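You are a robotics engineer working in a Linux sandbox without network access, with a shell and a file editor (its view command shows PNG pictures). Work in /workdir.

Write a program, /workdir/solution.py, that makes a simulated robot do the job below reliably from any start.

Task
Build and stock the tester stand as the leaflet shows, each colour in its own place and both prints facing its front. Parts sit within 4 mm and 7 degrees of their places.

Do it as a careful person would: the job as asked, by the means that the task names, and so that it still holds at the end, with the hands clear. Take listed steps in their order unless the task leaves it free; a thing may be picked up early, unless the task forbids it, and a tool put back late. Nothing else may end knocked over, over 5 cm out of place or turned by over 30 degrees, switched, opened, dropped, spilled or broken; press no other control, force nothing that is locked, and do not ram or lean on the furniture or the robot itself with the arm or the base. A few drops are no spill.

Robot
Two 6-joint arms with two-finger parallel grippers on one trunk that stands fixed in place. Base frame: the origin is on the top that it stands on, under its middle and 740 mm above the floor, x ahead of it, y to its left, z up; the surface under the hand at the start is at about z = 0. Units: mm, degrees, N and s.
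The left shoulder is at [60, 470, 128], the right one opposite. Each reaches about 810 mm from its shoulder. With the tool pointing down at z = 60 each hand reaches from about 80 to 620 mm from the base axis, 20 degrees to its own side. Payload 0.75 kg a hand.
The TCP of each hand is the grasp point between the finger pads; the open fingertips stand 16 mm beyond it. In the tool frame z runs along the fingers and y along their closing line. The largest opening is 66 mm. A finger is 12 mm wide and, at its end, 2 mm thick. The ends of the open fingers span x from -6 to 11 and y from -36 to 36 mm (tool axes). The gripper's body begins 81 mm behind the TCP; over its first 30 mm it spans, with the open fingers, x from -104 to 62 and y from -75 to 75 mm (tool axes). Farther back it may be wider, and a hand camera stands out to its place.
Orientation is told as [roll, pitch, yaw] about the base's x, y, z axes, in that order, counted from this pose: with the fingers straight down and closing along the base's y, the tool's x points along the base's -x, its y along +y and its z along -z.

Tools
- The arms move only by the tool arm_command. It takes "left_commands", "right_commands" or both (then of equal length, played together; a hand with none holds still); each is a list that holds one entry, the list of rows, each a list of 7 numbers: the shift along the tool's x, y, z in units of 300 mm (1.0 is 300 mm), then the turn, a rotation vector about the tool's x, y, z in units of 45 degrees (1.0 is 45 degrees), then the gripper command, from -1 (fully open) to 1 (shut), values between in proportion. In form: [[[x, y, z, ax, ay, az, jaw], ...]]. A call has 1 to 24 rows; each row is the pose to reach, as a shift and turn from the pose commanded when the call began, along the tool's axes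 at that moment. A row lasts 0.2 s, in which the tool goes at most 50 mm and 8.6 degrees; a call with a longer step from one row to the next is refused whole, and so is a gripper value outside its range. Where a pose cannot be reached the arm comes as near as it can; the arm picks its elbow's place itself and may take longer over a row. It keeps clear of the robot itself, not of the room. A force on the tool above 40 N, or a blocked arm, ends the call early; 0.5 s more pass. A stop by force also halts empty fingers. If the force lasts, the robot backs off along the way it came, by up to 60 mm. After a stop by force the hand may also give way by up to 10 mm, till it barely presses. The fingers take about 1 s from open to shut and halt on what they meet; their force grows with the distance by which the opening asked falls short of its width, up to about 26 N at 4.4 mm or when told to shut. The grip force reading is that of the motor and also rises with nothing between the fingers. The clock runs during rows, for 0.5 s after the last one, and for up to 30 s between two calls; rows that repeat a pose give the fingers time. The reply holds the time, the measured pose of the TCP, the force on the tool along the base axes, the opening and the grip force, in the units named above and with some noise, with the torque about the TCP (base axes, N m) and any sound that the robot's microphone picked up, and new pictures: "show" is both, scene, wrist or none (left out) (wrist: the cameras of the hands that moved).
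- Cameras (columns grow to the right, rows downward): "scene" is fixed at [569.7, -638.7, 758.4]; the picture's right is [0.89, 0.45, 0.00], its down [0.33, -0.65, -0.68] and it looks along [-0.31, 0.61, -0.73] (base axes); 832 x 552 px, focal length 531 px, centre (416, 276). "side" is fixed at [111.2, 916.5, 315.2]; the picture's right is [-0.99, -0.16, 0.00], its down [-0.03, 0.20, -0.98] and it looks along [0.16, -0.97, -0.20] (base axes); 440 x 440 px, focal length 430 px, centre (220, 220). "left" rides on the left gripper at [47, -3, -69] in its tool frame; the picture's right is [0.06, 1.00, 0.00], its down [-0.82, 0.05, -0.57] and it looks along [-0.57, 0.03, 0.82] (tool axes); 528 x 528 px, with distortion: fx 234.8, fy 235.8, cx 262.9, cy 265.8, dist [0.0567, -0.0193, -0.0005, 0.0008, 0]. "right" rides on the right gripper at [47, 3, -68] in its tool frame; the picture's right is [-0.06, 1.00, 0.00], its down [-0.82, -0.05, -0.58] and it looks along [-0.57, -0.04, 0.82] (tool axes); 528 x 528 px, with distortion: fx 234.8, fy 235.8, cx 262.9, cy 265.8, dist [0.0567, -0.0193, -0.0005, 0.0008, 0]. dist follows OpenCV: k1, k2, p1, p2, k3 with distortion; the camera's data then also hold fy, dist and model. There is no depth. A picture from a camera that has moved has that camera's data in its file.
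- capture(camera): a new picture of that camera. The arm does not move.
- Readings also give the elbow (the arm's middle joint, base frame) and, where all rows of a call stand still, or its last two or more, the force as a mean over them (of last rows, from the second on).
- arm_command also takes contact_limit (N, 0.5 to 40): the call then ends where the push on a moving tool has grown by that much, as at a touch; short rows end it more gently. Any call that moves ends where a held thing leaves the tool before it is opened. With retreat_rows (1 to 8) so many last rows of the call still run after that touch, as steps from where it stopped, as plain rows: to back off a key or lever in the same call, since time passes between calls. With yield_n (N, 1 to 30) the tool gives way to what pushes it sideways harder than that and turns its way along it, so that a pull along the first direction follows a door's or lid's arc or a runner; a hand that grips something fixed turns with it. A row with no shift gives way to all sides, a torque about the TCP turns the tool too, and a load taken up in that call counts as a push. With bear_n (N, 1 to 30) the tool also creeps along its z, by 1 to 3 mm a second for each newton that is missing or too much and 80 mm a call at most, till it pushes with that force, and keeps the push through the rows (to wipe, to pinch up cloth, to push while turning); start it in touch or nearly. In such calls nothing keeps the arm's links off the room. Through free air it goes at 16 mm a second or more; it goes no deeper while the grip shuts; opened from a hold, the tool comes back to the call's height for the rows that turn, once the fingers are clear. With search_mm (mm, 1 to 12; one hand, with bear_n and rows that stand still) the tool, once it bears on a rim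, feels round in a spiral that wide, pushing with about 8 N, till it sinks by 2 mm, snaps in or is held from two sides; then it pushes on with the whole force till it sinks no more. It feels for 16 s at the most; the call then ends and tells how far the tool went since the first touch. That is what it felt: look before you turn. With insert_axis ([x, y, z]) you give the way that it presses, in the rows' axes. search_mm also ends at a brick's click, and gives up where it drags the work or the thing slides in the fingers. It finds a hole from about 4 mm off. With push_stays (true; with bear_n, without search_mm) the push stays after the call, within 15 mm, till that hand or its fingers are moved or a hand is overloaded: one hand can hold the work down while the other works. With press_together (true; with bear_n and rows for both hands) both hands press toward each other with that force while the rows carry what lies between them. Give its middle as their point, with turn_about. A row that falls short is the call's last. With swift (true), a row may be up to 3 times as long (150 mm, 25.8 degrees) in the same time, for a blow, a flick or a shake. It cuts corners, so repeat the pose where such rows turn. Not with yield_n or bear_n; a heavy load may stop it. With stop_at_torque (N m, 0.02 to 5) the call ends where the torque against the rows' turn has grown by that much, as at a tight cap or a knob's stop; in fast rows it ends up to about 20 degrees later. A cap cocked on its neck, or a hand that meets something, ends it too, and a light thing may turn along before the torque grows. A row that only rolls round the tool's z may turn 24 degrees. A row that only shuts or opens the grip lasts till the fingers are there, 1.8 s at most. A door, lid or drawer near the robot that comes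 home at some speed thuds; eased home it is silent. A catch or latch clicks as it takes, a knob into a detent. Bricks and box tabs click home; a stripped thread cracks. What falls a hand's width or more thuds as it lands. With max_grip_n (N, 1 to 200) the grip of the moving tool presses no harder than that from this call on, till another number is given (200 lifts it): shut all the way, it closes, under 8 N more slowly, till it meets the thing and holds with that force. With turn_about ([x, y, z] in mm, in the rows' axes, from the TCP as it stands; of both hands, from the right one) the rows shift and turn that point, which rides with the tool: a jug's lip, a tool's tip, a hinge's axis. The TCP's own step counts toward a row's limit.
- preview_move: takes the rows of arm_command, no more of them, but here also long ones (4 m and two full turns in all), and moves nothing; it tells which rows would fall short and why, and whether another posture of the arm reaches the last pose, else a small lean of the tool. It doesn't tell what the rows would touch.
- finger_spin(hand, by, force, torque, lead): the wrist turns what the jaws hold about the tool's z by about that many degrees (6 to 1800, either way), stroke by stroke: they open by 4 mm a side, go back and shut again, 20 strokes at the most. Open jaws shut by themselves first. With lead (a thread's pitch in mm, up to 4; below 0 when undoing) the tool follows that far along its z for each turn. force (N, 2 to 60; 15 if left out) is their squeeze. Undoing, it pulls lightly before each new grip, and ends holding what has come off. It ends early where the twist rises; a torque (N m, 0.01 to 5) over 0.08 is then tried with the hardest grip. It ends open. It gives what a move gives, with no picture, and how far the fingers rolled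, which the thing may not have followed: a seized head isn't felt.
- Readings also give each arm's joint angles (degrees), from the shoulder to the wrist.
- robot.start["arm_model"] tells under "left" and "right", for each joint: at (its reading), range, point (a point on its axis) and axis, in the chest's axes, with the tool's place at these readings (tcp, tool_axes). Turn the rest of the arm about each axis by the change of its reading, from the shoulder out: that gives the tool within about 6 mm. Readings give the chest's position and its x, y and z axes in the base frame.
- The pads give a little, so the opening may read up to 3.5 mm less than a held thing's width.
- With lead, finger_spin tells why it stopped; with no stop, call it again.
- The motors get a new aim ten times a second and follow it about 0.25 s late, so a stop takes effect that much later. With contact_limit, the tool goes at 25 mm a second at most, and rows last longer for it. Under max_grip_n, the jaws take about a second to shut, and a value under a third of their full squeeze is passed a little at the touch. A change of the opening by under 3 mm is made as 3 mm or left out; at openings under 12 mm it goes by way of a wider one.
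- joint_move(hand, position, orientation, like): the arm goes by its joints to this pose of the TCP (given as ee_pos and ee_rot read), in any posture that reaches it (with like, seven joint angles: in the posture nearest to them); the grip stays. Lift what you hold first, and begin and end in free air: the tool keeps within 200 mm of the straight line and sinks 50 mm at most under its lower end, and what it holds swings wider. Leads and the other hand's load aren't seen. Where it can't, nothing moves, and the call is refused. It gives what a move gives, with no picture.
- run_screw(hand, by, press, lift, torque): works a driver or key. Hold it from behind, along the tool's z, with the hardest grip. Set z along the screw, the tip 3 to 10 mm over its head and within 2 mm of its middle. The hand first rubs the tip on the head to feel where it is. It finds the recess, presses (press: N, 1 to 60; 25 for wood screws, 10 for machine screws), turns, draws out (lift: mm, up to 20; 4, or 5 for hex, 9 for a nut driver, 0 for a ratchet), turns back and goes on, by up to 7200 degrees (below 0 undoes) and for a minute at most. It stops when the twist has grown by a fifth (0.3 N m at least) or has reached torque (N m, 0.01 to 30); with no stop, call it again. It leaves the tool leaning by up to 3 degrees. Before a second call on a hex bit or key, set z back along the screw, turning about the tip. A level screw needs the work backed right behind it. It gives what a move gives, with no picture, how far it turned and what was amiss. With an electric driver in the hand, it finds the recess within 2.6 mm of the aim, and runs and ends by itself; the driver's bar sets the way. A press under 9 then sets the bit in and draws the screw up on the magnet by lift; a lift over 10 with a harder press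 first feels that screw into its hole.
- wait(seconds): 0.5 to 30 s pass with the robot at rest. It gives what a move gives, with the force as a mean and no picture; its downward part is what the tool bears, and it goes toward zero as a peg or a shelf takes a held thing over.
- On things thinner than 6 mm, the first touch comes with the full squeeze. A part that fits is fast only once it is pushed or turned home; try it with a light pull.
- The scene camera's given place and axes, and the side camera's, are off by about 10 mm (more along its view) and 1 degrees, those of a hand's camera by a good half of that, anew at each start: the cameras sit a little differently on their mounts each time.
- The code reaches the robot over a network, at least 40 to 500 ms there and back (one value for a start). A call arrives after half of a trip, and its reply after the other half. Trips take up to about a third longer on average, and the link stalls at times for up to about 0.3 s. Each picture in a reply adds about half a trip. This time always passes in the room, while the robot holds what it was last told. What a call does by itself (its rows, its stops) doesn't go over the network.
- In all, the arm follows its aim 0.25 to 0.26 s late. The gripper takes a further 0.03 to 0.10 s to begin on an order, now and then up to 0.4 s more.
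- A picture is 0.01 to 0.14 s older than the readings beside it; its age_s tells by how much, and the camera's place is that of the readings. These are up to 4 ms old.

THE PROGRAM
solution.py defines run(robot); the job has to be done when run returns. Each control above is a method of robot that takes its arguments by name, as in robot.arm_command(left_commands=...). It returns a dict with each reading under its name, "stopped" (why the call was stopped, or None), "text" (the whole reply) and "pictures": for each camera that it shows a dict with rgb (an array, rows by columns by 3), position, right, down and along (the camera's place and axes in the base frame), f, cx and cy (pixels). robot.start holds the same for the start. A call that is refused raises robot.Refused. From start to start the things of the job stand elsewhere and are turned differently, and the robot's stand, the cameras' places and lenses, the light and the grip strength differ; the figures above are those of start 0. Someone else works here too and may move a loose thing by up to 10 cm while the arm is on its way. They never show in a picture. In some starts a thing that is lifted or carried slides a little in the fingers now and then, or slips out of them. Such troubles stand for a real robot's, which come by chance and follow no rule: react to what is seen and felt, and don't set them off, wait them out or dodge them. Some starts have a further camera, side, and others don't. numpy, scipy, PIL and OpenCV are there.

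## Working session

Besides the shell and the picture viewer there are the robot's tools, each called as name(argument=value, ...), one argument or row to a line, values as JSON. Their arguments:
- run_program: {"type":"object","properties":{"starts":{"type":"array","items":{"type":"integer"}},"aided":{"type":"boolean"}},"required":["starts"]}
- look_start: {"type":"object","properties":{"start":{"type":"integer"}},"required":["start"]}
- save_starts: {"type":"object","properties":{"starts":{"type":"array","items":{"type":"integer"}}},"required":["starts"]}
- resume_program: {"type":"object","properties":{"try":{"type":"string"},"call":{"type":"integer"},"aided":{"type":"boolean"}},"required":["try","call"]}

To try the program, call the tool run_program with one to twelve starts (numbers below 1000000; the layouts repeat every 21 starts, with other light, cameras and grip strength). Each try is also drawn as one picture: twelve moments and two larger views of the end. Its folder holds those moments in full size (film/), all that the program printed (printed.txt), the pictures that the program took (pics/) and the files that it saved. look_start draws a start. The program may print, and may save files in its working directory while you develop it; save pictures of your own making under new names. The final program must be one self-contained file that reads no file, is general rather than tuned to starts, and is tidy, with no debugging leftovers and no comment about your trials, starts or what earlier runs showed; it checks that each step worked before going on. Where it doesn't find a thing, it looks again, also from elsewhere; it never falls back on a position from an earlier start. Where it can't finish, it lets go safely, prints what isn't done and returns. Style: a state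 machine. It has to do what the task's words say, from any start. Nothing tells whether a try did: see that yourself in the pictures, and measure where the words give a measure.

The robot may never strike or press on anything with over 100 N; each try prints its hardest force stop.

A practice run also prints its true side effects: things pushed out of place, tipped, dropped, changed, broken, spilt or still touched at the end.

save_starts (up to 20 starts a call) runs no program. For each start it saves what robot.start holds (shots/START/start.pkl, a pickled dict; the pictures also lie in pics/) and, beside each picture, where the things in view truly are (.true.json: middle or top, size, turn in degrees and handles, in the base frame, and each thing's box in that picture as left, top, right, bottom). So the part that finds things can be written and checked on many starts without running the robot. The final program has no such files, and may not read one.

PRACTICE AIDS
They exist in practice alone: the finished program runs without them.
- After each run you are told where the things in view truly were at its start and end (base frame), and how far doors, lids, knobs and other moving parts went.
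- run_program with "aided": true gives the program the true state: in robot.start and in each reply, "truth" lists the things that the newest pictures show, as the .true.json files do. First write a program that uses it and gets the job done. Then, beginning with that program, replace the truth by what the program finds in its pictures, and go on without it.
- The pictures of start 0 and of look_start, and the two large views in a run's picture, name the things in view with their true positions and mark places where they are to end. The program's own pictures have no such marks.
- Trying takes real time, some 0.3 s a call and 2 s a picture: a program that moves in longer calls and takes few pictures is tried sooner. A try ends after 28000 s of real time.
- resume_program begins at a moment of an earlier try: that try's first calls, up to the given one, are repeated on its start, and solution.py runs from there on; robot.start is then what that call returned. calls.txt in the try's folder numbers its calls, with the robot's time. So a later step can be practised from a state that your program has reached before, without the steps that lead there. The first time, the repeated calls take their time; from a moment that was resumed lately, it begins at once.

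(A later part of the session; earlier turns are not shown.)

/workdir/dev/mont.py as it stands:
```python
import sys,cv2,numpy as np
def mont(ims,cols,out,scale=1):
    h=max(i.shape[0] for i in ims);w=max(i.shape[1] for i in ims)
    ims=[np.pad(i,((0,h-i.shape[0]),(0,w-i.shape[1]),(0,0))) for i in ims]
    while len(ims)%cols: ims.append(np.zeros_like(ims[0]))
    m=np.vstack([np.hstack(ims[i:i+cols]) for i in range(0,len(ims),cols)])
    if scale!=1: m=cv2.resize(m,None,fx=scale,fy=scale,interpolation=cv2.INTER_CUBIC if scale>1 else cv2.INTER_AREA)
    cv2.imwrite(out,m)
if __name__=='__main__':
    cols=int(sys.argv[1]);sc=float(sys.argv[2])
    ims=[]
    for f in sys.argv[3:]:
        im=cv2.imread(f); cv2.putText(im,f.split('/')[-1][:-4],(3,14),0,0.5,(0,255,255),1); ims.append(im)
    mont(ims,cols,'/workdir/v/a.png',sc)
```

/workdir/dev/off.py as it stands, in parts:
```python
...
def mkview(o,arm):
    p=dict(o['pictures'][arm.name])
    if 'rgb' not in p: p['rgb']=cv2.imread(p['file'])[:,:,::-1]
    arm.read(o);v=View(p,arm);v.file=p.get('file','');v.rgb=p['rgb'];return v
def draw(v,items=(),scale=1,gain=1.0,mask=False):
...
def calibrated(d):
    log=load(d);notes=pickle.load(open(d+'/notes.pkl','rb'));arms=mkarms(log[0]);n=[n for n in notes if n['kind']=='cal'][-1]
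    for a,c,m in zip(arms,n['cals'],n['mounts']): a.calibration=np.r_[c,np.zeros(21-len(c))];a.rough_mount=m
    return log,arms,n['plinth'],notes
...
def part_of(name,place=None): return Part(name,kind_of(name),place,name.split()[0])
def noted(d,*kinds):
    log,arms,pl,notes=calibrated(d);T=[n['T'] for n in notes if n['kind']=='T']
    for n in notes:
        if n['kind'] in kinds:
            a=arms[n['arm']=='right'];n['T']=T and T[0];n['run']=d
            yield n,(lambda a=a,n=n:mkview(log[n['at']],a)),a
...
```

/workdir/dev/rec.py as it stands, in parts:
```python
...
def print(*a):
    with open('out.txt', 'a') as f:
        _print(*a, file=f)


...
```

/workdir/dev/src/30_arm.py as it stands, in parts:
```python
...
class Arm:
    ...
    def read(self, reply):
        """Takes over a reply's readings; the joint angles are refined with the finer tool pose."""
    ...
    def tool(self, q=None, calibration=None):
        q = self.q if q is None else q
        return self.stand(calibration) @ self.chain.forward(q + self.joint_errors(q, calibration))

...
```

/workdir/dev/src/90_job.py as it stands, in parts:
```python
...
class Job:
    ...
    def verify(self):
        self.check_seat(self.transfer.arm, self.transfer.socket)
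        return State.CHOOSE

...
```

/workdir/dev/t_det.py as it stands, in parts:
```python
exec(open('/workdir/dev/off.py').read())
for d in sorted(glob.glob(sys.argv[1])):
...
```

run_program(
  starts=[23,7,9,10,14,16,18,19],
  aided=true,
)

```text
start 23: the program ran to its end; ended at 1203 s after 481 calls; force stops 0; side effects: none; picture: runs/019_start23/film.png
truly, at the start (base frame, mm): tester plinth middle [329.0, 58.0, 11.0], turned -94.0 degrees; side panel middle [266.0, 340.0, 38.0], turned -90.0 degrees; side panel middle [266.0, 260.0, 38.0], turned -90.0 degrees; header card middle [431.0, 300.0, 72.0], turned -90.0 degrees; front strip middle [356.0, 300.0, 22.0], turned -90.0 degrees; lipstick deck middle [438.0, -210.0, 17.0], turned -91.0 degrees; beige lipstick middle [442.0, 26.0, 37.0], turned -160.0 degrees; pink lipstick middle [143.0, 142.0, 37.0], turned 25.0 degrees; orange lipstick middle [215.0, 165.0, 37.0], turned 22.0 degrees; red lipstick middle [477.0, 148.0, 37.0], turned 103.0 degrees; purple lipstick middle [286.0, -135.0, 37.0], turned 88.0 degrees; brown lipstick middle [159.0, 40.0, 37.0], turned -118.0 degrees; green balm pot middle [304.0, -327.0, 14.0], turned -167.0 degrees; yellow balm pot middle [515.0, -366.0, 14.0], turned 15.0 degrees; blue balm pot middle [292.0, -396.0, 14.0], turned -65.0 degrees; wooden rest middle [438.0, -210.0, 7.0], turned -91.0 degrees
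truly, at the end (base frame, mm): tester plinth middle [329.0, 58.0, 11.0], turned -94.0 degrees; side panel middle [355.0, 161.0, 40.0], turned -94.0 degrees; side panel middle [340.0, -47.0, 40.0], turned 86.0 degrees; header card middle [395.0, 53.0, 74.0], turned -94.0 degrees; front strip middle [261.0, 63.0, 30.0], turned -94.0 degrees; lipstick deck middle [348.0, 57.0, 65.0], turned -94.0 degrees; beige lipstick middle [353.0, 134.0, 54.0], turned -4.0 degrees; pink lipstick middle [351.0, 103.0, 54.0], turned -94.0 degrees; orange lipstick middle [348.0, 72.0, 54.0], turned 85.0 degrees; red lipstick middle [346.0, 41.0, 54.0], turned 86.0 degrees; purple lipstick middle [344.0, 11.0, 54.0], turned -4.0 degrees; brown lipstick middle [342.0, -20.0, 54.0], turned -4.0 degrees; green balm pot middle [296.0, 129.0, 30.0], turned 69.0 degrees; yellow balm pot middle [291.0, 62.0, 30.0], turned -4.0 degrees; blue balm pot middle [287.0, -7.0, 30.0], turned -174.0 degrees; round overcap middle [256.0, 577.0, 15.0], turned -90.0 degrees
calls 482 pictures 124 cpu 105 t 1202.5

start 7: the program ran to its end; ended at 538 s after 200 calls; force stops 0; side effects: none; picture: runs/019_start7/film.png
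truly, at the start (base frame, mm): tester plinth middle [237.0, 27.0, 11.0], turned 119.0 degrees; side panel middle [266.0, 340.0, 38.0], turned -90.0 degrees; side panel middle [266.0, 260.0, 38.0], turned -90.0 degrees; header card middle [431.0, 300.0, 72.0], turned -90.0 degrees; front strip middle [356.0, 300.0, 22.0], turned -90.0 degrees; lipstick deck middle [451.0, -195.0, 17.0], turned -90.0 degrees; beige lipstick middle [317.0, -391.0, 37.0], turned 50.0 degrees; pink lipstick middle [198.0, -280.0, 37.0], turned -10.0 degrees; orange lipstick middle [222.0, -170.0, 37.0], turned 59.0 degrees; red lipstick middle [395.0, -78.0, 37.0], turned 105.0 degrees; purple lipstick middle [194.0, -228.0, 37.0], turned 94.0 degrees; brown lipstick middle [281.0, -282.0, 37.0], turned 97.0 degrees; green balm pot middle [295.0, -225.0, 14.0], turned -38.0 degrees; yellow balm pot middle [109.0, -246.0, 14.0], turned -104.0 degrees; blue balm pot middle [524.0, -304.0, 14.0], turned 12.0 degrees; leaflet middle [606.0, -37.0, 133.0], turned -91.0 degrees
truly, at the end (base frame, mm): tester plinth middle [237.0, 27.0, 11.0], turned 119.0 degrees; side panel middle [171.0, 110.0, 40.0], turned -61.0 degrees; side panel middle [272.0, -73.0, 40.0], turned -61.0 degrees; header card middle [431.0, 300.0, 72.0], turned -90.0 degrees; front strip middle [356.0, 300.0, 22.0], turned -90.0 degrees; lipstick deck middle [478.0, -201.0, 17.0], turned -89.0 degrees; beige lipstick middle [317.0, -391.0, 37.0], turned 50.0 degrees; pink lipstick middle [198.0, -280.0, 37.0], turned -10.0 degrees; orange lipstick middle [222.0, -170.0, 37.0], turned 59.0 degrees; red lipstick middle [395.0, -78.0, 37.0], turned 105.0 degrees; purple lipstick middle [194.0, -228.0, 37.0], turned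 94.0 degrees; brown lipstick middle [281.0, -282.0, 37.0], turned 97.0 degrees; green balm pot middle [295.0, -225.0, 14.0], turned -38.0 degrees; yellow balm pot middle [109.0, -246.0, 14.0], turned -104.0 degrees; blue balm pot middle [540.0, -303.0, 14.0], turned 23.0 degrees; round overcap middle [424.0, 581.0, 15.0], turned -90.0 degrees
calls 201 pictures 82 cpu 87 t 538.0

start 9: the program ran to its end; ended at 1057 s after 464 calls; force stops 0; side effects: none; picture: runs/019_start9/film.png
truly, at the start (base frame, mm): tester plinth middle [221.0, 67.0, 11.0], turned 16.0 degrees; side panel middle [166.0, 340.0, 38.0], turned -90.0 degrees; side panel middle [166.0, 260.0, 38.0], turned -90.0 degrees; header card middle [331.0, 300.0, 72.0], turned -90.0 degrees; front strip middle [256.0, 300.0, 22.0], turned -90.0 degrees; lipstick deck middle [365.0, -192.0, 17.0], turned -85.0 degrees; beige lipstick middle [205.0, -274.0, 37.0], turned -5.0 degrees; pink lipstick middle [0.0, -270.0, 37.0], turned 155.0 degrees; orange lipstick middle [384.0, -344.0, 37.0], turned -16.0 degrees; red lipstick middle [394.0, 49.0, 37.0], turned -32.0 degrees; purple lipstick middle [263.0, -298.0, 37.0], turned -108.0 degrees; brown lipstick middle [64.0, -101.0, 37.0], turned 166.0 degrees; green balm pot middle [202.0, -412.0, 14.0], turned 109.0 degrees; yellow balm pot middle [132.0, -163.0, 14.0], turned -40.0 degrees; blue balm pot middle [36.0, -196.0, 14.0], turned -80.0 degrees; leaflet middle [527.0, 40.0, 133.0], turned -90.0 degrees
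truly, at the end (base frame, mm): tester plinth middle [221.0, 68.0, 11.0], turned 16.0 degrees; side panel middle [317.0, 114.0, 40.0], turned 16.0 degrees; side panel middle [117.0, 56.0, 40.0], turned 16.0 degrees; header card middle [208.0, 128.0, 82.0], turned 16.0 degrees; front strip middle [240.0, 2.0, 30.0], turned 16.0 degrees; lipstick deck middle [217.0, 85.0, 65.0], turned -164.0 degrees; beige lipstick middle [142.0, 64.0, 54.0], turned -164.0 degrees; pink lipstick middle [172.0, 73.0, 54.0], turned -74.0 degrees; orange lipstick middle [202.0, 81.0, 54.0], turned -164.0 degrees; red lipstick middle [232.0, 90.0, 54.0], turned -74.0 degrees; purple lipstick middle [262.0, 99.0, 54.0], turned 106.0 degrees; brown lipstick middle [292.0, 107.0, 54.0], turned 16.0 degrees; green balm pot middle [166.0, 13.0, 30.0], turned -175.0 degrees; yellow balm pot middle [231.0, 31.0, 30.0], turned 51.0 degrees; blue balm pot middle [297.0, 51.0, 30.0], turned -79.0 degrees; round overcap middle [268.0, 582.0, 15.0], turned -90.0 degrees
calls 465 pictures 125 cpu 115 t 1056.9

start 10: the program ran to its end; ended at 1093 s after 490 calls; force stops 0; side effects: none; picture: runs/019_start10/film.png
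truly, at the start (base frame, mm): tester plinth middle [320.0, 59.0, 11.0], turned -91.0 degrees; side panel middle [266.0, 340.0, 38.0], turned -90.0 degrees; side panel middle [266.0, 260.0, 38.0], turned -90.0 degrees; header card middle [431.0, 300.0, 72.0], turned -90.0 degrees; front strip middle [356.0, 300.0, 22.0], turned -90.0 degrees; lipstick deck middle [451.0, -193.0, 17.0], turned -80.0 degrees; beige lipstick middle [319.0, -158.0, 37.0], turned -42.0 degrees; pink lipstick middle [149.0, -163.0, 37.0], turned -39.0 degrees; orange lipstick middle [439.0, -34.0, 37.0], turned -50.0 degrees; red lipstick middle [230.0, -158.0, 37.0], turned 22.0 degrees; purple lipstick middle [156.0, -218.0, 37.0], turned -13.0 degrees; brown lipstick middle [314.0, -100.0, 37.0], turned 74.0 degrees; green balm pot middle [350.0, -235.0, 14.0], turned 16.0 degrees; yellow balm pot middle [269.0, -297.0, 14.0], turned 131.0 degrees; blue balm pot middle [486.0, -375.0, 14.0], turned 146.0 degrees; wooden rest middle [451.0, -193.0, 7.0], turned -80.0 degrees
truly, at the end (base frame, mm): tester plinth middle [321.0, 59.0, 11.0], turned -91.0 degrees; side panel middle [341.0, 163.0, 40.0], turned -91.0 degrees; side panel middle [337.0, -45.0, 40.0], turned 89.0 degrees; header card middle [386.0, 58.0, 74.0], turned -91.0 degrees; front strip middle [253.0, 60.0, 30.0], turned -91.0 degrees; lipstick deck middle [340.0, 59.0, 65.0], turned -91.0 degrees; beige lipstick middle [340.0, 137.0, 54.0], turned -91.0 degrees; pink lipstick middle [339.0, 106.0, 54.0], turned -91.0 degrees; orange lipstick middle [340.0, 74.0, 54.0], turned -91.0 degrees; red lipstick middle [339.0, 43.0, 54.0], turned -91.0 degrees; purple lipstick middle [339.0, 14.0, 54.0], turned -1.0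 degrees; brown lipstick middle [338.0, -17.0, 54.0], turned 180.0 degrees; green balm pot middle [284.0, 129.0, 30.0], turned -135.0 degrees; yellow balm pot middle [283.0, 60.0, 30.0], turned 73.0 degrees; blue balm pot middle [282.0, -8.0, 30.0], turned -139.0 degrees; round overcap middle [312.0, 581.0, 15.0], turned -90.0 degrees
calls 491 pictures 125 cpu 105 t 1093.4

start 14: the program ran to its end; ended at 1265 s after 516 calls; force stops 0; side effects: none; picture: runs/019_start14/film.png
truly, at the start (base frame, mm): tester plinth middle [213.0, 106.0, 11.0], turned 179.0 degrees; side panel middle [166.0, 340.0, 38.0], turned -90.0 degrees; side panel middle [166.0, 260.0, 38.0], turned -90.0 degrees; header card middle [331.0, 300.0, 72.0], turned -90.0 degrees; front strip middle [256.0, 300.0, 22.0], turned -90.0 degrees; lipstick deck middle [339.0, -198.0, 17.0], turned -85.0 degrees; beige lipstick middle [237.0, -258.0, 37.0], turned 17.0 degrees; pink lipstick middle [230.0, -23.0, 37.0], turned 39.0 degrees; orange lipstick middle [189.0, -75.0, 37.0], turned -77.0 degrees; red lipstick middle [114.0, -70.0, 37.0], turned 47.0 degrees; purple lipstick middle [320.0, -8.0, 37.0], turned 21.0 degrees; brown lipstick middle [438.0, -204.0, 37.0], turned 135.0 degrees; green balm pot middle [390.0, 60.0, 14.0], turned -162.0 degrees; yellow balm pot middle [303.0, -383.0, 14.0], turned 166.0 degrees; blue balm pot middle [198.0, -314.0, 14.0], turned 152.0 degrees; wooden rest middle [339.0, -198.0, 7.0], turned -85.0 degrees
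truly, at the end (base frame, mm): tester plinth middle [216.0, 114.0, 11.0], turned -180.0 degrees; side panel middle [320.0, 97.0, 40.0], turned -180.0 degrees; side panel middle [112.0, 97.0, 40.0], turned -180.0 degrees; header card middle [215.0, 50.0, 74.0], turned -180.0 degrees; front strip middle [216.0, 182.0, 30.0], turned -180.0 degrees; lipstick deck middle [216.0, 97.0, 65.0], turned 0.0 degrees; beige lipstick middle [294.0, 97.0, 54.0], turned -180.0 degrees; pink lipstick middle [262.0, 97.0, 54.0], turned 90.0 degrees; orange lipstick middle [232.0, 96.0, 54.0], turned 90.0 degrees; red lipstick middle [200.0, 96.0, 54.0], turned 90.0 degrees; purple lipstick middle [170.0, 96.0, 54.0], turned 90.0 degrees; brown lipstick middle [138.0, 97.0, 54.0], turned -90.0 degrees; green balm pot middle [284.0, 152.0, 30.0], turned -43.0 degrees; yellow balm pot middle [216.0, 152.0, 30.0], turned 162.0 degrees; blue balm pot middle [147.0, 152.0, 30.0], turned -120.0 degrees; round overcap middle [268.0, 582.0, 15.0], turned -90.0 degrees
calls 517 pictures 129 cpu 136 t 1264.7

start 16: the program ran to its end; ended at 1713 s after 674 calls; force stops 0; side effects: none; picture: runs/019_start16/film.png
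truly, at the start (base frame, mm): tester plinth middle [288.0, 5.0, 11.0], turned -87.0 degrees; side panel middle [266.0, 290.0, 38.0], turned -90.0 degrees; side panel middle [266.0, 210.0, 38.0], turned -90.0 degrees; header card middle [431.0, 250.0, 72.0], turned -90.0 degrees; front strip middle [356.0, 250.0, 22.0], turned -90.0 degrees; lipstick deck middle [428.0, -225.0, 17.0], turned -94.0 degrees; beige lipstick middle [195.0, -323.0, 37.0], turned 148.0 degrees; pink lipstick middle [267.0, -282.0, 37.0], turned 91.0 degrees; orange lipstick middle [299.0, -339.0, 37.0], turned 54.0 degrees; red lipstick middle [443.0, -74.0, 37.0], turned -167.0 degrees; purple lipstick middle [229.0, -220.0, 37.0], turned -161.0 degrees; brown lipstick middle [583.0, -262.0, 37.0], turned 78.0 degrees; green balm pot middle [243.0, -162.0, 14.0], turned 106.0 degrees; yellow balm pot middle [460.0, -410.0, 14.0], turned 24.0 degrees; blue balm pot middle [304.0, -201.0, 14.0], turned -177.0 degrees; wooden rest middle [428.0, -225.0, 7.0], turned -94.0 degrees
truly, at the end (base frame, mm): tester plinth middle [358.0, 62.0, 11.0], turned -7.0 degrees; side panel middle [257.0, 93.0, 40.0], turned -7.0 degrees; side panel middle [463.0, 68.0, 40.0], turned 173.0 degrees; header card middle [361.0, 127.0, 82.0], turned -7.0 degrees; front strip middle [356.0, 250.0, 22.0], turned -90.0 degrees; lipstick deck middle [360.0, 81.0, 65.0], turned -7.0 degrees; beige lipstick middle [283.0, 91.0, 54.0], turned -97.0 degrees; pink lipstick middle [314.0, 87.0, 54.0], turned 83.0 degrees; orange lipstick middle [344.0, 83.0, 54.0], turned -97.0 degrees; red lipstick middle [376.0, 79.0, 54.0], turned 173.0 degrees; purple lipstick middle [407.0, 76.0, 54.0], turned -97.0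 degrees; brown lipstick middle [438.0, 71.0, 54.0], turned -8.0 degrees; green balm pot middle [286.0, 33.0, 30.0], turned 113.0 degrees; yellow balm pot middle [353.0, 26.0, 30.0], turned -165.0 degrees; blue balm pot middle [420.0, 17.0, 30.0], turned -67.0 degrees; round overcap middle [256.0, 527.0, 15.0], turned -90.0 degrees
calls 675 pictures 211 cpu 189 t 1713.3

start 18: the program ran to its end; ended at 1153 s after 442 calls; force stops 0; side effects: none; picture: runs/019_start18/film.png
truly, at the start (base frame, mm): tester plinth middle [311.0, 40.0, 11.0], turned -90.0 degrees; side panel middle [266.0, 340.0, 38.0], turned -90.0 degrees; side panel middle [266.0, 260.0, 38.0], turned -90.0 degrees; header card middle [431.0, 300.0, 72.0], turned -90.0 degrees; front strip middle [356.0, 300.0, 22.0], turned -90.0 degrees; lipstick deck middle [443.0, -190.0, 17.0], turned -94.0 degrees; beige lipstick middle [202.0, -73.0, 37.0], turned 81.0 degrees; pink lipstick middle [244.0, -309.0, 37.0], turned -147.0 degrees; orange lipstick middle [199.0, 16.0, 37.0], turned -112.0 degrees; red lipstick middle [404.0, -369.0, 37.0], turned 66.0 degrees; purple lipstick middle [467.0, -13.0, 37.0], turned 46.0 degrees; brown lipstick middle [465.0, 146.0, 37.0], turned -47.0 degrees; green balm pot middle [537.0, -259.0, 14.0], turned 48.0 degrees; yellow balm pot middle [183.0, -302.0, 14.0], turned -16.0 degrees; blue balm pot middle [141.0, -103.0, 14.0], turned 44.0 degrees; wooden rest middle [443.0, -190.0, 7.0], turned -94.0 degrees
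truly, at the end (base frame, mm): tester plinth middle [311.0, 40.0, 11.0], turned -90.0 degrees; side panel middle [329.0, 145.0, 40.0], turned -90.0 degrees; side panel middle [329.0, -63.0, 40.0], turned 90.0 degrees; header card middle [376.0, 40.0, 74.0], turned -90.0 degrees; front strip middle [243.0, 40.0, 30.0], turned -90.0 degrees; lipstick deck middle [329.0, 40.0, 65.0], turned 90.0 degrees; beige lipstick middle [328.0, 118.0, 54.0], turned 90.0 degrees; pink lipstick middle [329.0, 88.0, 54.0], turned -90.0 degrees; orange lipstick middle [329.0, 55.0, 54.0], turned -90.0 degrees; red lipstick middle [329.0, 26.0, 54.0], turned -90.0 degrees; purple lipstick middle [330.0, -5.0, 54.0], turned 90.0 degrees; brown lipstick middle [329.0, -37.0, 54.0], turned -180.0 degrees; green balm pot middle [273.0, 109.0, 30.0], turned 49.0 degrees; yellow balm pot middle [273.0, 41.0, 30.0], turned 20.0 degrees; blue balm pot middle [273.0, -27.0, 30.0], turned 45.0 degrees; round overcap middle [256.0, 577.0, 15.0], turned -90.0 degrees
calls 443 pictures 122 cpu 98 t 1153.1

start 19: the program ran to its end; ended at 1347 s after 516 calls; force stops 0; side effects: none; picture: runs/019_start19/film.png
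truly, at the start (base frame, mm): tester plinth middle [258.0, 54.0, 11.0], turned 93.0 degrees; side panel middle [216.0, 340.0, 38.0], turned -90.0 degrees; side panel middle [216.0, 260.0, 38.0], turned -90.0 degrees; header card middle [381.0, 300.0, 72.0], turned -90.0 degrees; front strip middle [306.0, 300.0, 22.0], turned -90.0 degrees; lipstick deck middle [409.0, -214.0, 17.0], turned -78.0 degrees; beige lipstick middle [324.0, -120.0, 37.0], turned 147.0 degrees; pink lipstick middle [410.0, 71.0, 37.0], turned -100.0 degrees; orange lipstick middle [116.0, 43.0, 37.0], turned -13.0 degrees; red lipstick middle [437.0, 11.0, 37.0], turned 56.0 degrees; purple lipstick middle [378.0, -31.0, 37.0], turned -38.0 degrees; brown lipstick middle [306.0, -261.0, 37.0], turned -13.0 degrees; green balm pot middle [117.0, -23.0, 14.0], turned -159.0 degrees; yellow balm pot middle [105.0, -308.0, 14.0], turned 45.0 degrees; blue balm pot middle [257.0, -345.0, 14.0], turned -134.0 degrees; wooden rest middle [409.0, -214.0, 7.0], turned -78.0 degrees
truly, at the end (base frame, mm): tester plinth middle [258.0, 54.0, 11.0], turned 93.0 degrees; side panel middle [234.0, 157.0, 40.0], turned -87.0 degrees; side panel middle [246.0, -51.0, 40.0], turned -87.0 degrees; header card middle [194.0, 50.0, 74.0], turned 93.0 degrees; front strip middle [326.0, 57.0, 30.0], turned 93.0 degrees; lipstick deck middle [240.0, 53.0, 65.0], turned -87.0 degrees; beige lipstick middle [245.0, -24.0, 54.0], turned -177.0 degrees; pink lipstick middle [243.0, 7.0, 54.0], turned 93.0 degrees; orange lipstick middle [241.0, 37.0, 54.0], turned -87.0 degrees; red lipstick middle [240.0, 69.0, 54.0], turned 3.0 degrees; purple lipstick middle [238.0, 99.0, 54.0], turned -87.0 degrees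; brown lipstick middle [235.0, 131.0, 54.0], turned -87.0 degrees; green balm pot middle [299.0, -12.0, 30.0], turned -114.0 degrees; yellow balm pot middle [296.0, 57.0, 30.0], turned 123.0 degrees; blue balm pot middle [292.0, 123.0, 30.0], turned -162.0 degrees; round overcap middle [318.0, 582.0, 15.0], turned -90.0 degrees
calls 517 pictures 129 cpu 124 t 1346.7
```

```bash
cd /workdir
for s in 7 9 16 23 10 14 18 19; do echo "-- $s"; grep -v "^ \|^==\|^survey" runs/019_start$s/out.txt | cut -c1-160; done; sed -n '/== lipstick deck/,$p' runs/019_start7/out.txt | cut -c1-150 | head -30
```

```text
-- 7
carry: the right arm was stopped: stopped in row 4 (right hand): the held thing left the tool; the commanded pose is now the measured one
search call 137 [('lip', 476, -200)]
choose: no grip takes the lipstick deck to its seat
search call 147 [('lip', 476, -200)]
choose: no grip takes the lipstick deck to its seat
search call 156 [('lip', 476, -200)]
choose: no grip takes the lipstick deck to its seat
search call 165 [('lip', 476, -200)]
choose: no grip takes the lipstick deck to its seat
search call 175 [('lip', 476, -200)]
choose: no grip takes the lipstick deck to its seat
search call 183 [('lip', 476, -200)]
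choose: no grip takes the lipstick deck to its seat
search call 191 [('lip', 476, -200)]
choose: no grip takes the lipstick deck to its seat
search call 200 [('lip', 476, -200)]
choose: no grip takes the lipstick deck to its seat
Not done: lipstick deck, beige lipstick, pink lipstick, orange lipstick, red lipstick, purple lipstick, brown lipstick, green balm pot, yellow balm pot, blue ba
-- 9
The tester stand is built and stocked.
-- 16
verify: the header card is not to be seen in its seat
search: the header card is not to be found
search: the header card is not to be found
search: the header card is not to be found
search: the header card is not to be found
search: the header card is not to be found
search: the header card is not to be found
search: the header card is not to be found
search: the header card is not to be found
Not done: header card, front strip.
-- 23
The tester stand is built and stocked.
-- 10
The tester stand is built and stocked.
-- 14
The tester stand is built and stocked.
-- 18
The tester stand is built and stocked.
-- 19
insert: the header card has stopped 9 mm above its seat
The tester stand is built and stocked.
== lipstick deck right cost 0.1 tilt 0 [ 0.  0. -5.] seat call 115
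 pre [ 0.11 -0.22  0.11 -0.07] 0.73 187
 pre [0.07 0.17 0.06 0.05] 0.72 177
 pre [0.16 0.   0.17 0.01] 0.67 157
 grasp gap 54.5 [-1.06  0.47 -0.  ]
carry: the right arm was stopped: stopped in row 4 (right hand): the held thing left the tool; the commanded pose is now the measured one
search call 137 [('lip', 476, -200)]
choose: no grip takes the lipstick deck to its seat
search call 147 [('lip', 476, -200)]
choose: no grip takes the lipstick deck to its seat
search call 156 [('lip', 476, -200)]
choose: no grip takes the lipstick deck to its seat
search call 165 [('lip', 476, -200)]
choose: no grip takes the lipstick deck to its seat
search call 175 [('lip', 476, -200)]
choose: no grip takes the lipstick deck to its seat
search call 183 [('lip', 476, -200)]
choose: no grip takes the lipstick deck to its seat
search call 191 [('lip', 476, -200)]
choose: no grip takes the lipstick deck to its seat
search call 200 [('lip', 476, -200)]
choose: no grip takes the lipstick deck to its seat
Not done: lipstick deck, beige lipstick, pink lipstick, orange lipstick, red lipstick, purple lipstick, brown lipstick, green balm pot, yellow balm po
```

```bash
cd /workdir && for s in 9 16 19; do echo "-- $s"; sed -n '/== header/,/== front/p' runs/019_start$s/out.txt | grep -v "^ pre\|^search" | cut -c1-250 | head -17; done; for s in 23 10 14 18; do sed -n '/== header/,/== front/p' runs/019_start$s/out.txt | grep "sink\|==.*header\|hand" | cut -c1-200; done
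```

```text
-- 9
== header card left cost 0.1 tilt 0 [  0.   0. 115.] seat call 393
 grasp gap 2.9 [ 0.47  0.04 -0.03]
 hand [-0.2  -0.44 -0.33 -0.38  0.02  0.11] 0.43 57 gap 2.9
 plinth [-0.1   0.94 -0.41  1.    0.5  -0.54] 0.65 261
 plinth [-0.02  0.29  0.44  1.13  0.42  0.03] 0.65 253
 hover 5 calls [ 0.44 -2.29 22.56 -1.36 -0.07 -0.04] mouth [ 0. -0.]
 sink 13.1(-0.5,0.8) 8.9(-3.8,-1.3) 5.4(-4.5,-2.9) 5.3(-4.5,-5.6) 5.4(-3.9,-6.7) 5.4(-3.6,-5.7) 5.0(-3.7,-8.2) 5.0(-3.3,-7.8)
 plinth [ 0.38 -0.52 -0.1   0.71 -0.06  0.05] 0.67 238
 seated [ 0.18 -0.01  3.95  1.07  0.13  2.22] 0.33 97
 plinth [ 0.05  0.95 -0.28  0.25 -0.02 -0.31] 0.66 119
 seated [ 1.21 -0.48 -4.25  1.4  -0.47  0.99] 0.43 122
== front strip left cost 1.4 tilt 0 [34.  0. 22.] seat call 425
-- 16
== header card left cost 0.1 tilt 10 [  0.   0. 115.] seat call 394
 grasp gap 3.1 [ 0.76 -0.38 -0.03]
 hand [ 1.49  1.05 -1.85  0.46 -0.62  0.12] 0.63 86 gap 3.1
 plinth [-0.13 -0.33 -0.29  0.49 -0.44  0.08] 0.72 244
 plinth [-0.25  0.33 -0.31  0.53 -0.41  0.04] 0.73 228
 hover 7 calls [ 1.46  1.05 22.61  0.3  -0.56  0.1 ] mouth [-0. -0.]
 sink 15.0(0.7,-0.5) 15.0(1.7,0.3) 12.0(1.6,0.3) 7.8(3.1,1.7) 7.8(4.2,2.1) 7.9(4.6,1.8) 7.8(5.6,1.7) 7.7(5.8,2.2) 7.6(6.6,1.6)
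 plinth [ 0.23  0.12 -0.2   0.45 -0.47 -0.01] 0.71 218
 seated [-0.83  1.   -0.59 -0.55  1.05 -0.01] 0.19 89
 plinth [ 1.06 -0.56 -0.18  0.02 -0.4  -0.2 ] 0.72 31
 seated [-1.93  0.55  4.6   2.05  4.05  8.17] 0.34 87
 plinth [ 0.91 -0.02 -0.05  0.05  0.23 -0.11] 0.68 119
 seated [-0.75 -2.87  9.2  -1.85 -0.22  0.04] 0.40 115
verify: the header card is not to be seen in its seat
  cpu search 11
  cpu search 13
  cpu search 11
-- 19
== header card left cost 0.1 tilt 0 [  0.   0. 115.] seat call 432
 grasp gap 2.9 [0.08 0.01 0.13]
 hand [-0.56 -0.09 -0.56 -0.1   0.2   0.11] 0.91 48 gap 2.9
 plinth [-0.21  0.54  0.19 -0.02 -0.07 -0.11] 0.67 237
 plinth [ 0.09 -0.1   0.02  0.06 -0.11 -0.01] 0.72 204
 hover 11 calls [-1.64 -0.2  23.35 -0.3   1.1   0.23] mouth [-0.  0.]
 sink 16.4(-2.5,-0.1) 15.7(-3.2,-0.5) 13.9(-2.4,-1.0) 13.0(-3.2,-1.1) 12.1(-3.2,-0.1) 9.1(-4.7,-1.0) 8.9(-4.9,-1.0) 8.5(-5.2,-1.4) 8.6(-6.3,-1.9) 8.8(-7.3,-1.4) 8.6(-8.0,-1.8)
insert: the header card has stopped 9 mm above its seat
 hand [-9.52  0.22 -0.27  0.12  4.57  0.01] 0.93 54 gap 2.9
 plinth [-0.04  0.14  0.42 -0.07 -0.    0.07] 0.68 239
 plinth [-0.31  0.04  0.36 -0.03  0.06 -0.01] 0.69 222
 hover 7 calls [-2.2  -0.71 23.29 -0.37  1.13 -0.02] mouth [ 0. -0.]
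 sink 9.8(1.3,0.3) 1.2(0.1,0.2) 0.3(-0.1,-0.6)
 plinth [ 1.09 -0.22 -0.1   0.33 -0.14  0.19] 0.65 275
 seated [ 0.13  0.37  0.26  0.45  0.74 -0.17] 0.43 147
== front strip left cost 1.4 tilt 0 [-34.   0.  22.] seat call 484
== header card left cost 0.1 tilt 0 [  0.   0. 115.] seat call 417
 hand [ 1.7   0.83 -1.78  0.21 -0.73  0.25] 0.58 111 gap 3.0
 sink 9.2(1.2,-1.4) 1.4(1.5,0.3) 1.3(2.1,1.0)
== header card left cost 0.1 tilt 10 [  0.   0. 115.] seat call 415
 hand [ 1.49 -0.46 -1.51 -0.2  -0.61  0.06] 0.60 97 gap 2.9
 sink 9.8(1.4,-1.1) 2.9(1.4,-0.3) 2.7(2.9,1.6) 2.8(4.5,1.8) 2.7(4.7,2.8) 2.5(4.9,2.0) 2.5(5.4,3.1)
== header card left cost 0.1 tilt 0 [  0.   0. 115.] seat call 457
 hand [-0.43 -0.09 -5.63 -0.09  0.2  -0.02] 0.64 56 gap 3.0
 sink 8.8(0.1,0.5) -0.5(0.1,-0.5) -3.2(-0.7,1.0) -4.1(-1.5,1.7)
== header card left cost 0.1 tilt 0 [  0.   0. 115.] seat call 388
 hand [-0.73  0.17 -4.94  0.15  0.35  0.04] 0.76 57 gap 3.0
 sink 11.4(-1.0,-0.7) 0.8(0.4,0.2) -2.5(0.5,0.7) -2.7(1.6,1.1)
```

```bash
cd /workdir && cat > dev/t_x.py <<'E'
exec(open('/workdir/dev/off.py').read())
ims=[]
for d in ['runs/019_start9','runs/019_start16','runs/019_start19','runs/019_start23']:
    k=0
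    for n,mk,a in noted(d,'seated'):
        if 'header' in n['name'] and k<2:
            k+=1;v=mk();p=part_of(n['name']);ims.append(draw(v,[(p.edges,n['guess'])],1)[:400])
log,arms,pl,notes=calibrated('runs/019_start7')
for i,o in enumerate(log):
    if 119<i<130:
        arms[1].read(o);print(i,o['tag'],o['t'],len(o['args'].get('right_commands',[[]])[0]),arms[1].tool()[:3,3],o['right_finger_gap'],o['stopped'] and 'STOP',[(t['centre'],t['yaw'],t['tilt']) for t in o.get('truth',[]) if 'deck' in t['name']],o['text'][o['text'].find('sound'):][:40] if 'sound' in o['text'] else '')
v=[mkview(o,arms[1]) for o in log[128:] if 'right' in o['pictures']][1];ims=ims[:8]+[draw(v)[:400]]
mont(ims,3,'v/a.png')
E
python3 dev/t_x.py
```

```text
120 approach lipstick deck 322.3 7 [ 449.99 -196.05   22.48] 65.9 None [([451.0, -195.0, 17.0], -90.0, 0)] 
121 approach lipstick deck 324.1 6 [ 449.23 -197.5    20.83] 65.9 None [([451.0, -195.0, 17.0], -90.0, 0)] 
122 approach lipstick deck 325.2 3 [ 449.07 -197.64   20.65] 65.9 None [([451.0, -195.0, 17.0], -90.0, 0)] 
123 grasp lipstick deck 327.5 7 [ 448.61 -198.15   20.53] 54.5 None [([451.0, -195.0, 17.0], -90.0, 0)] 
124 grasp lipstick deck 329.5 7 [ 448.26 -199.25   45.52] 54.5 None [([450.0, -196.0, 42.0], -90.0, 0)] 
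125 carry lipstick deck 332.1 24 [ 439.81 -184.27  117.5 ] 14.3 STOP [([478.0, -201.0, 17.0], -89.0, 0)] 
126 recover lipstick deck 334.5 5 [ 439.42 -184.21  117.55] 65.9 None [([478.0, -201.0, 17.0], -89.0, 0)] 
127 recover lipstick deck 337.1 10 [ 440.25 -183.9   168.69] 65.9 None [([478.0, -201.0, 17.0], -89.0, 0)] 
128 search lipstick deck 340.9 16 [ 458.36 -179.71  177.01] 65.9 None [([478.0, -201.0, 17.0], -89.0, 0)] 
129 search lipstick deck 342.1 3 [ 458.42 -179.72  177.01] 65.9 None [([478.0, -201.0, 17.0], -89.0, 0)] 
```

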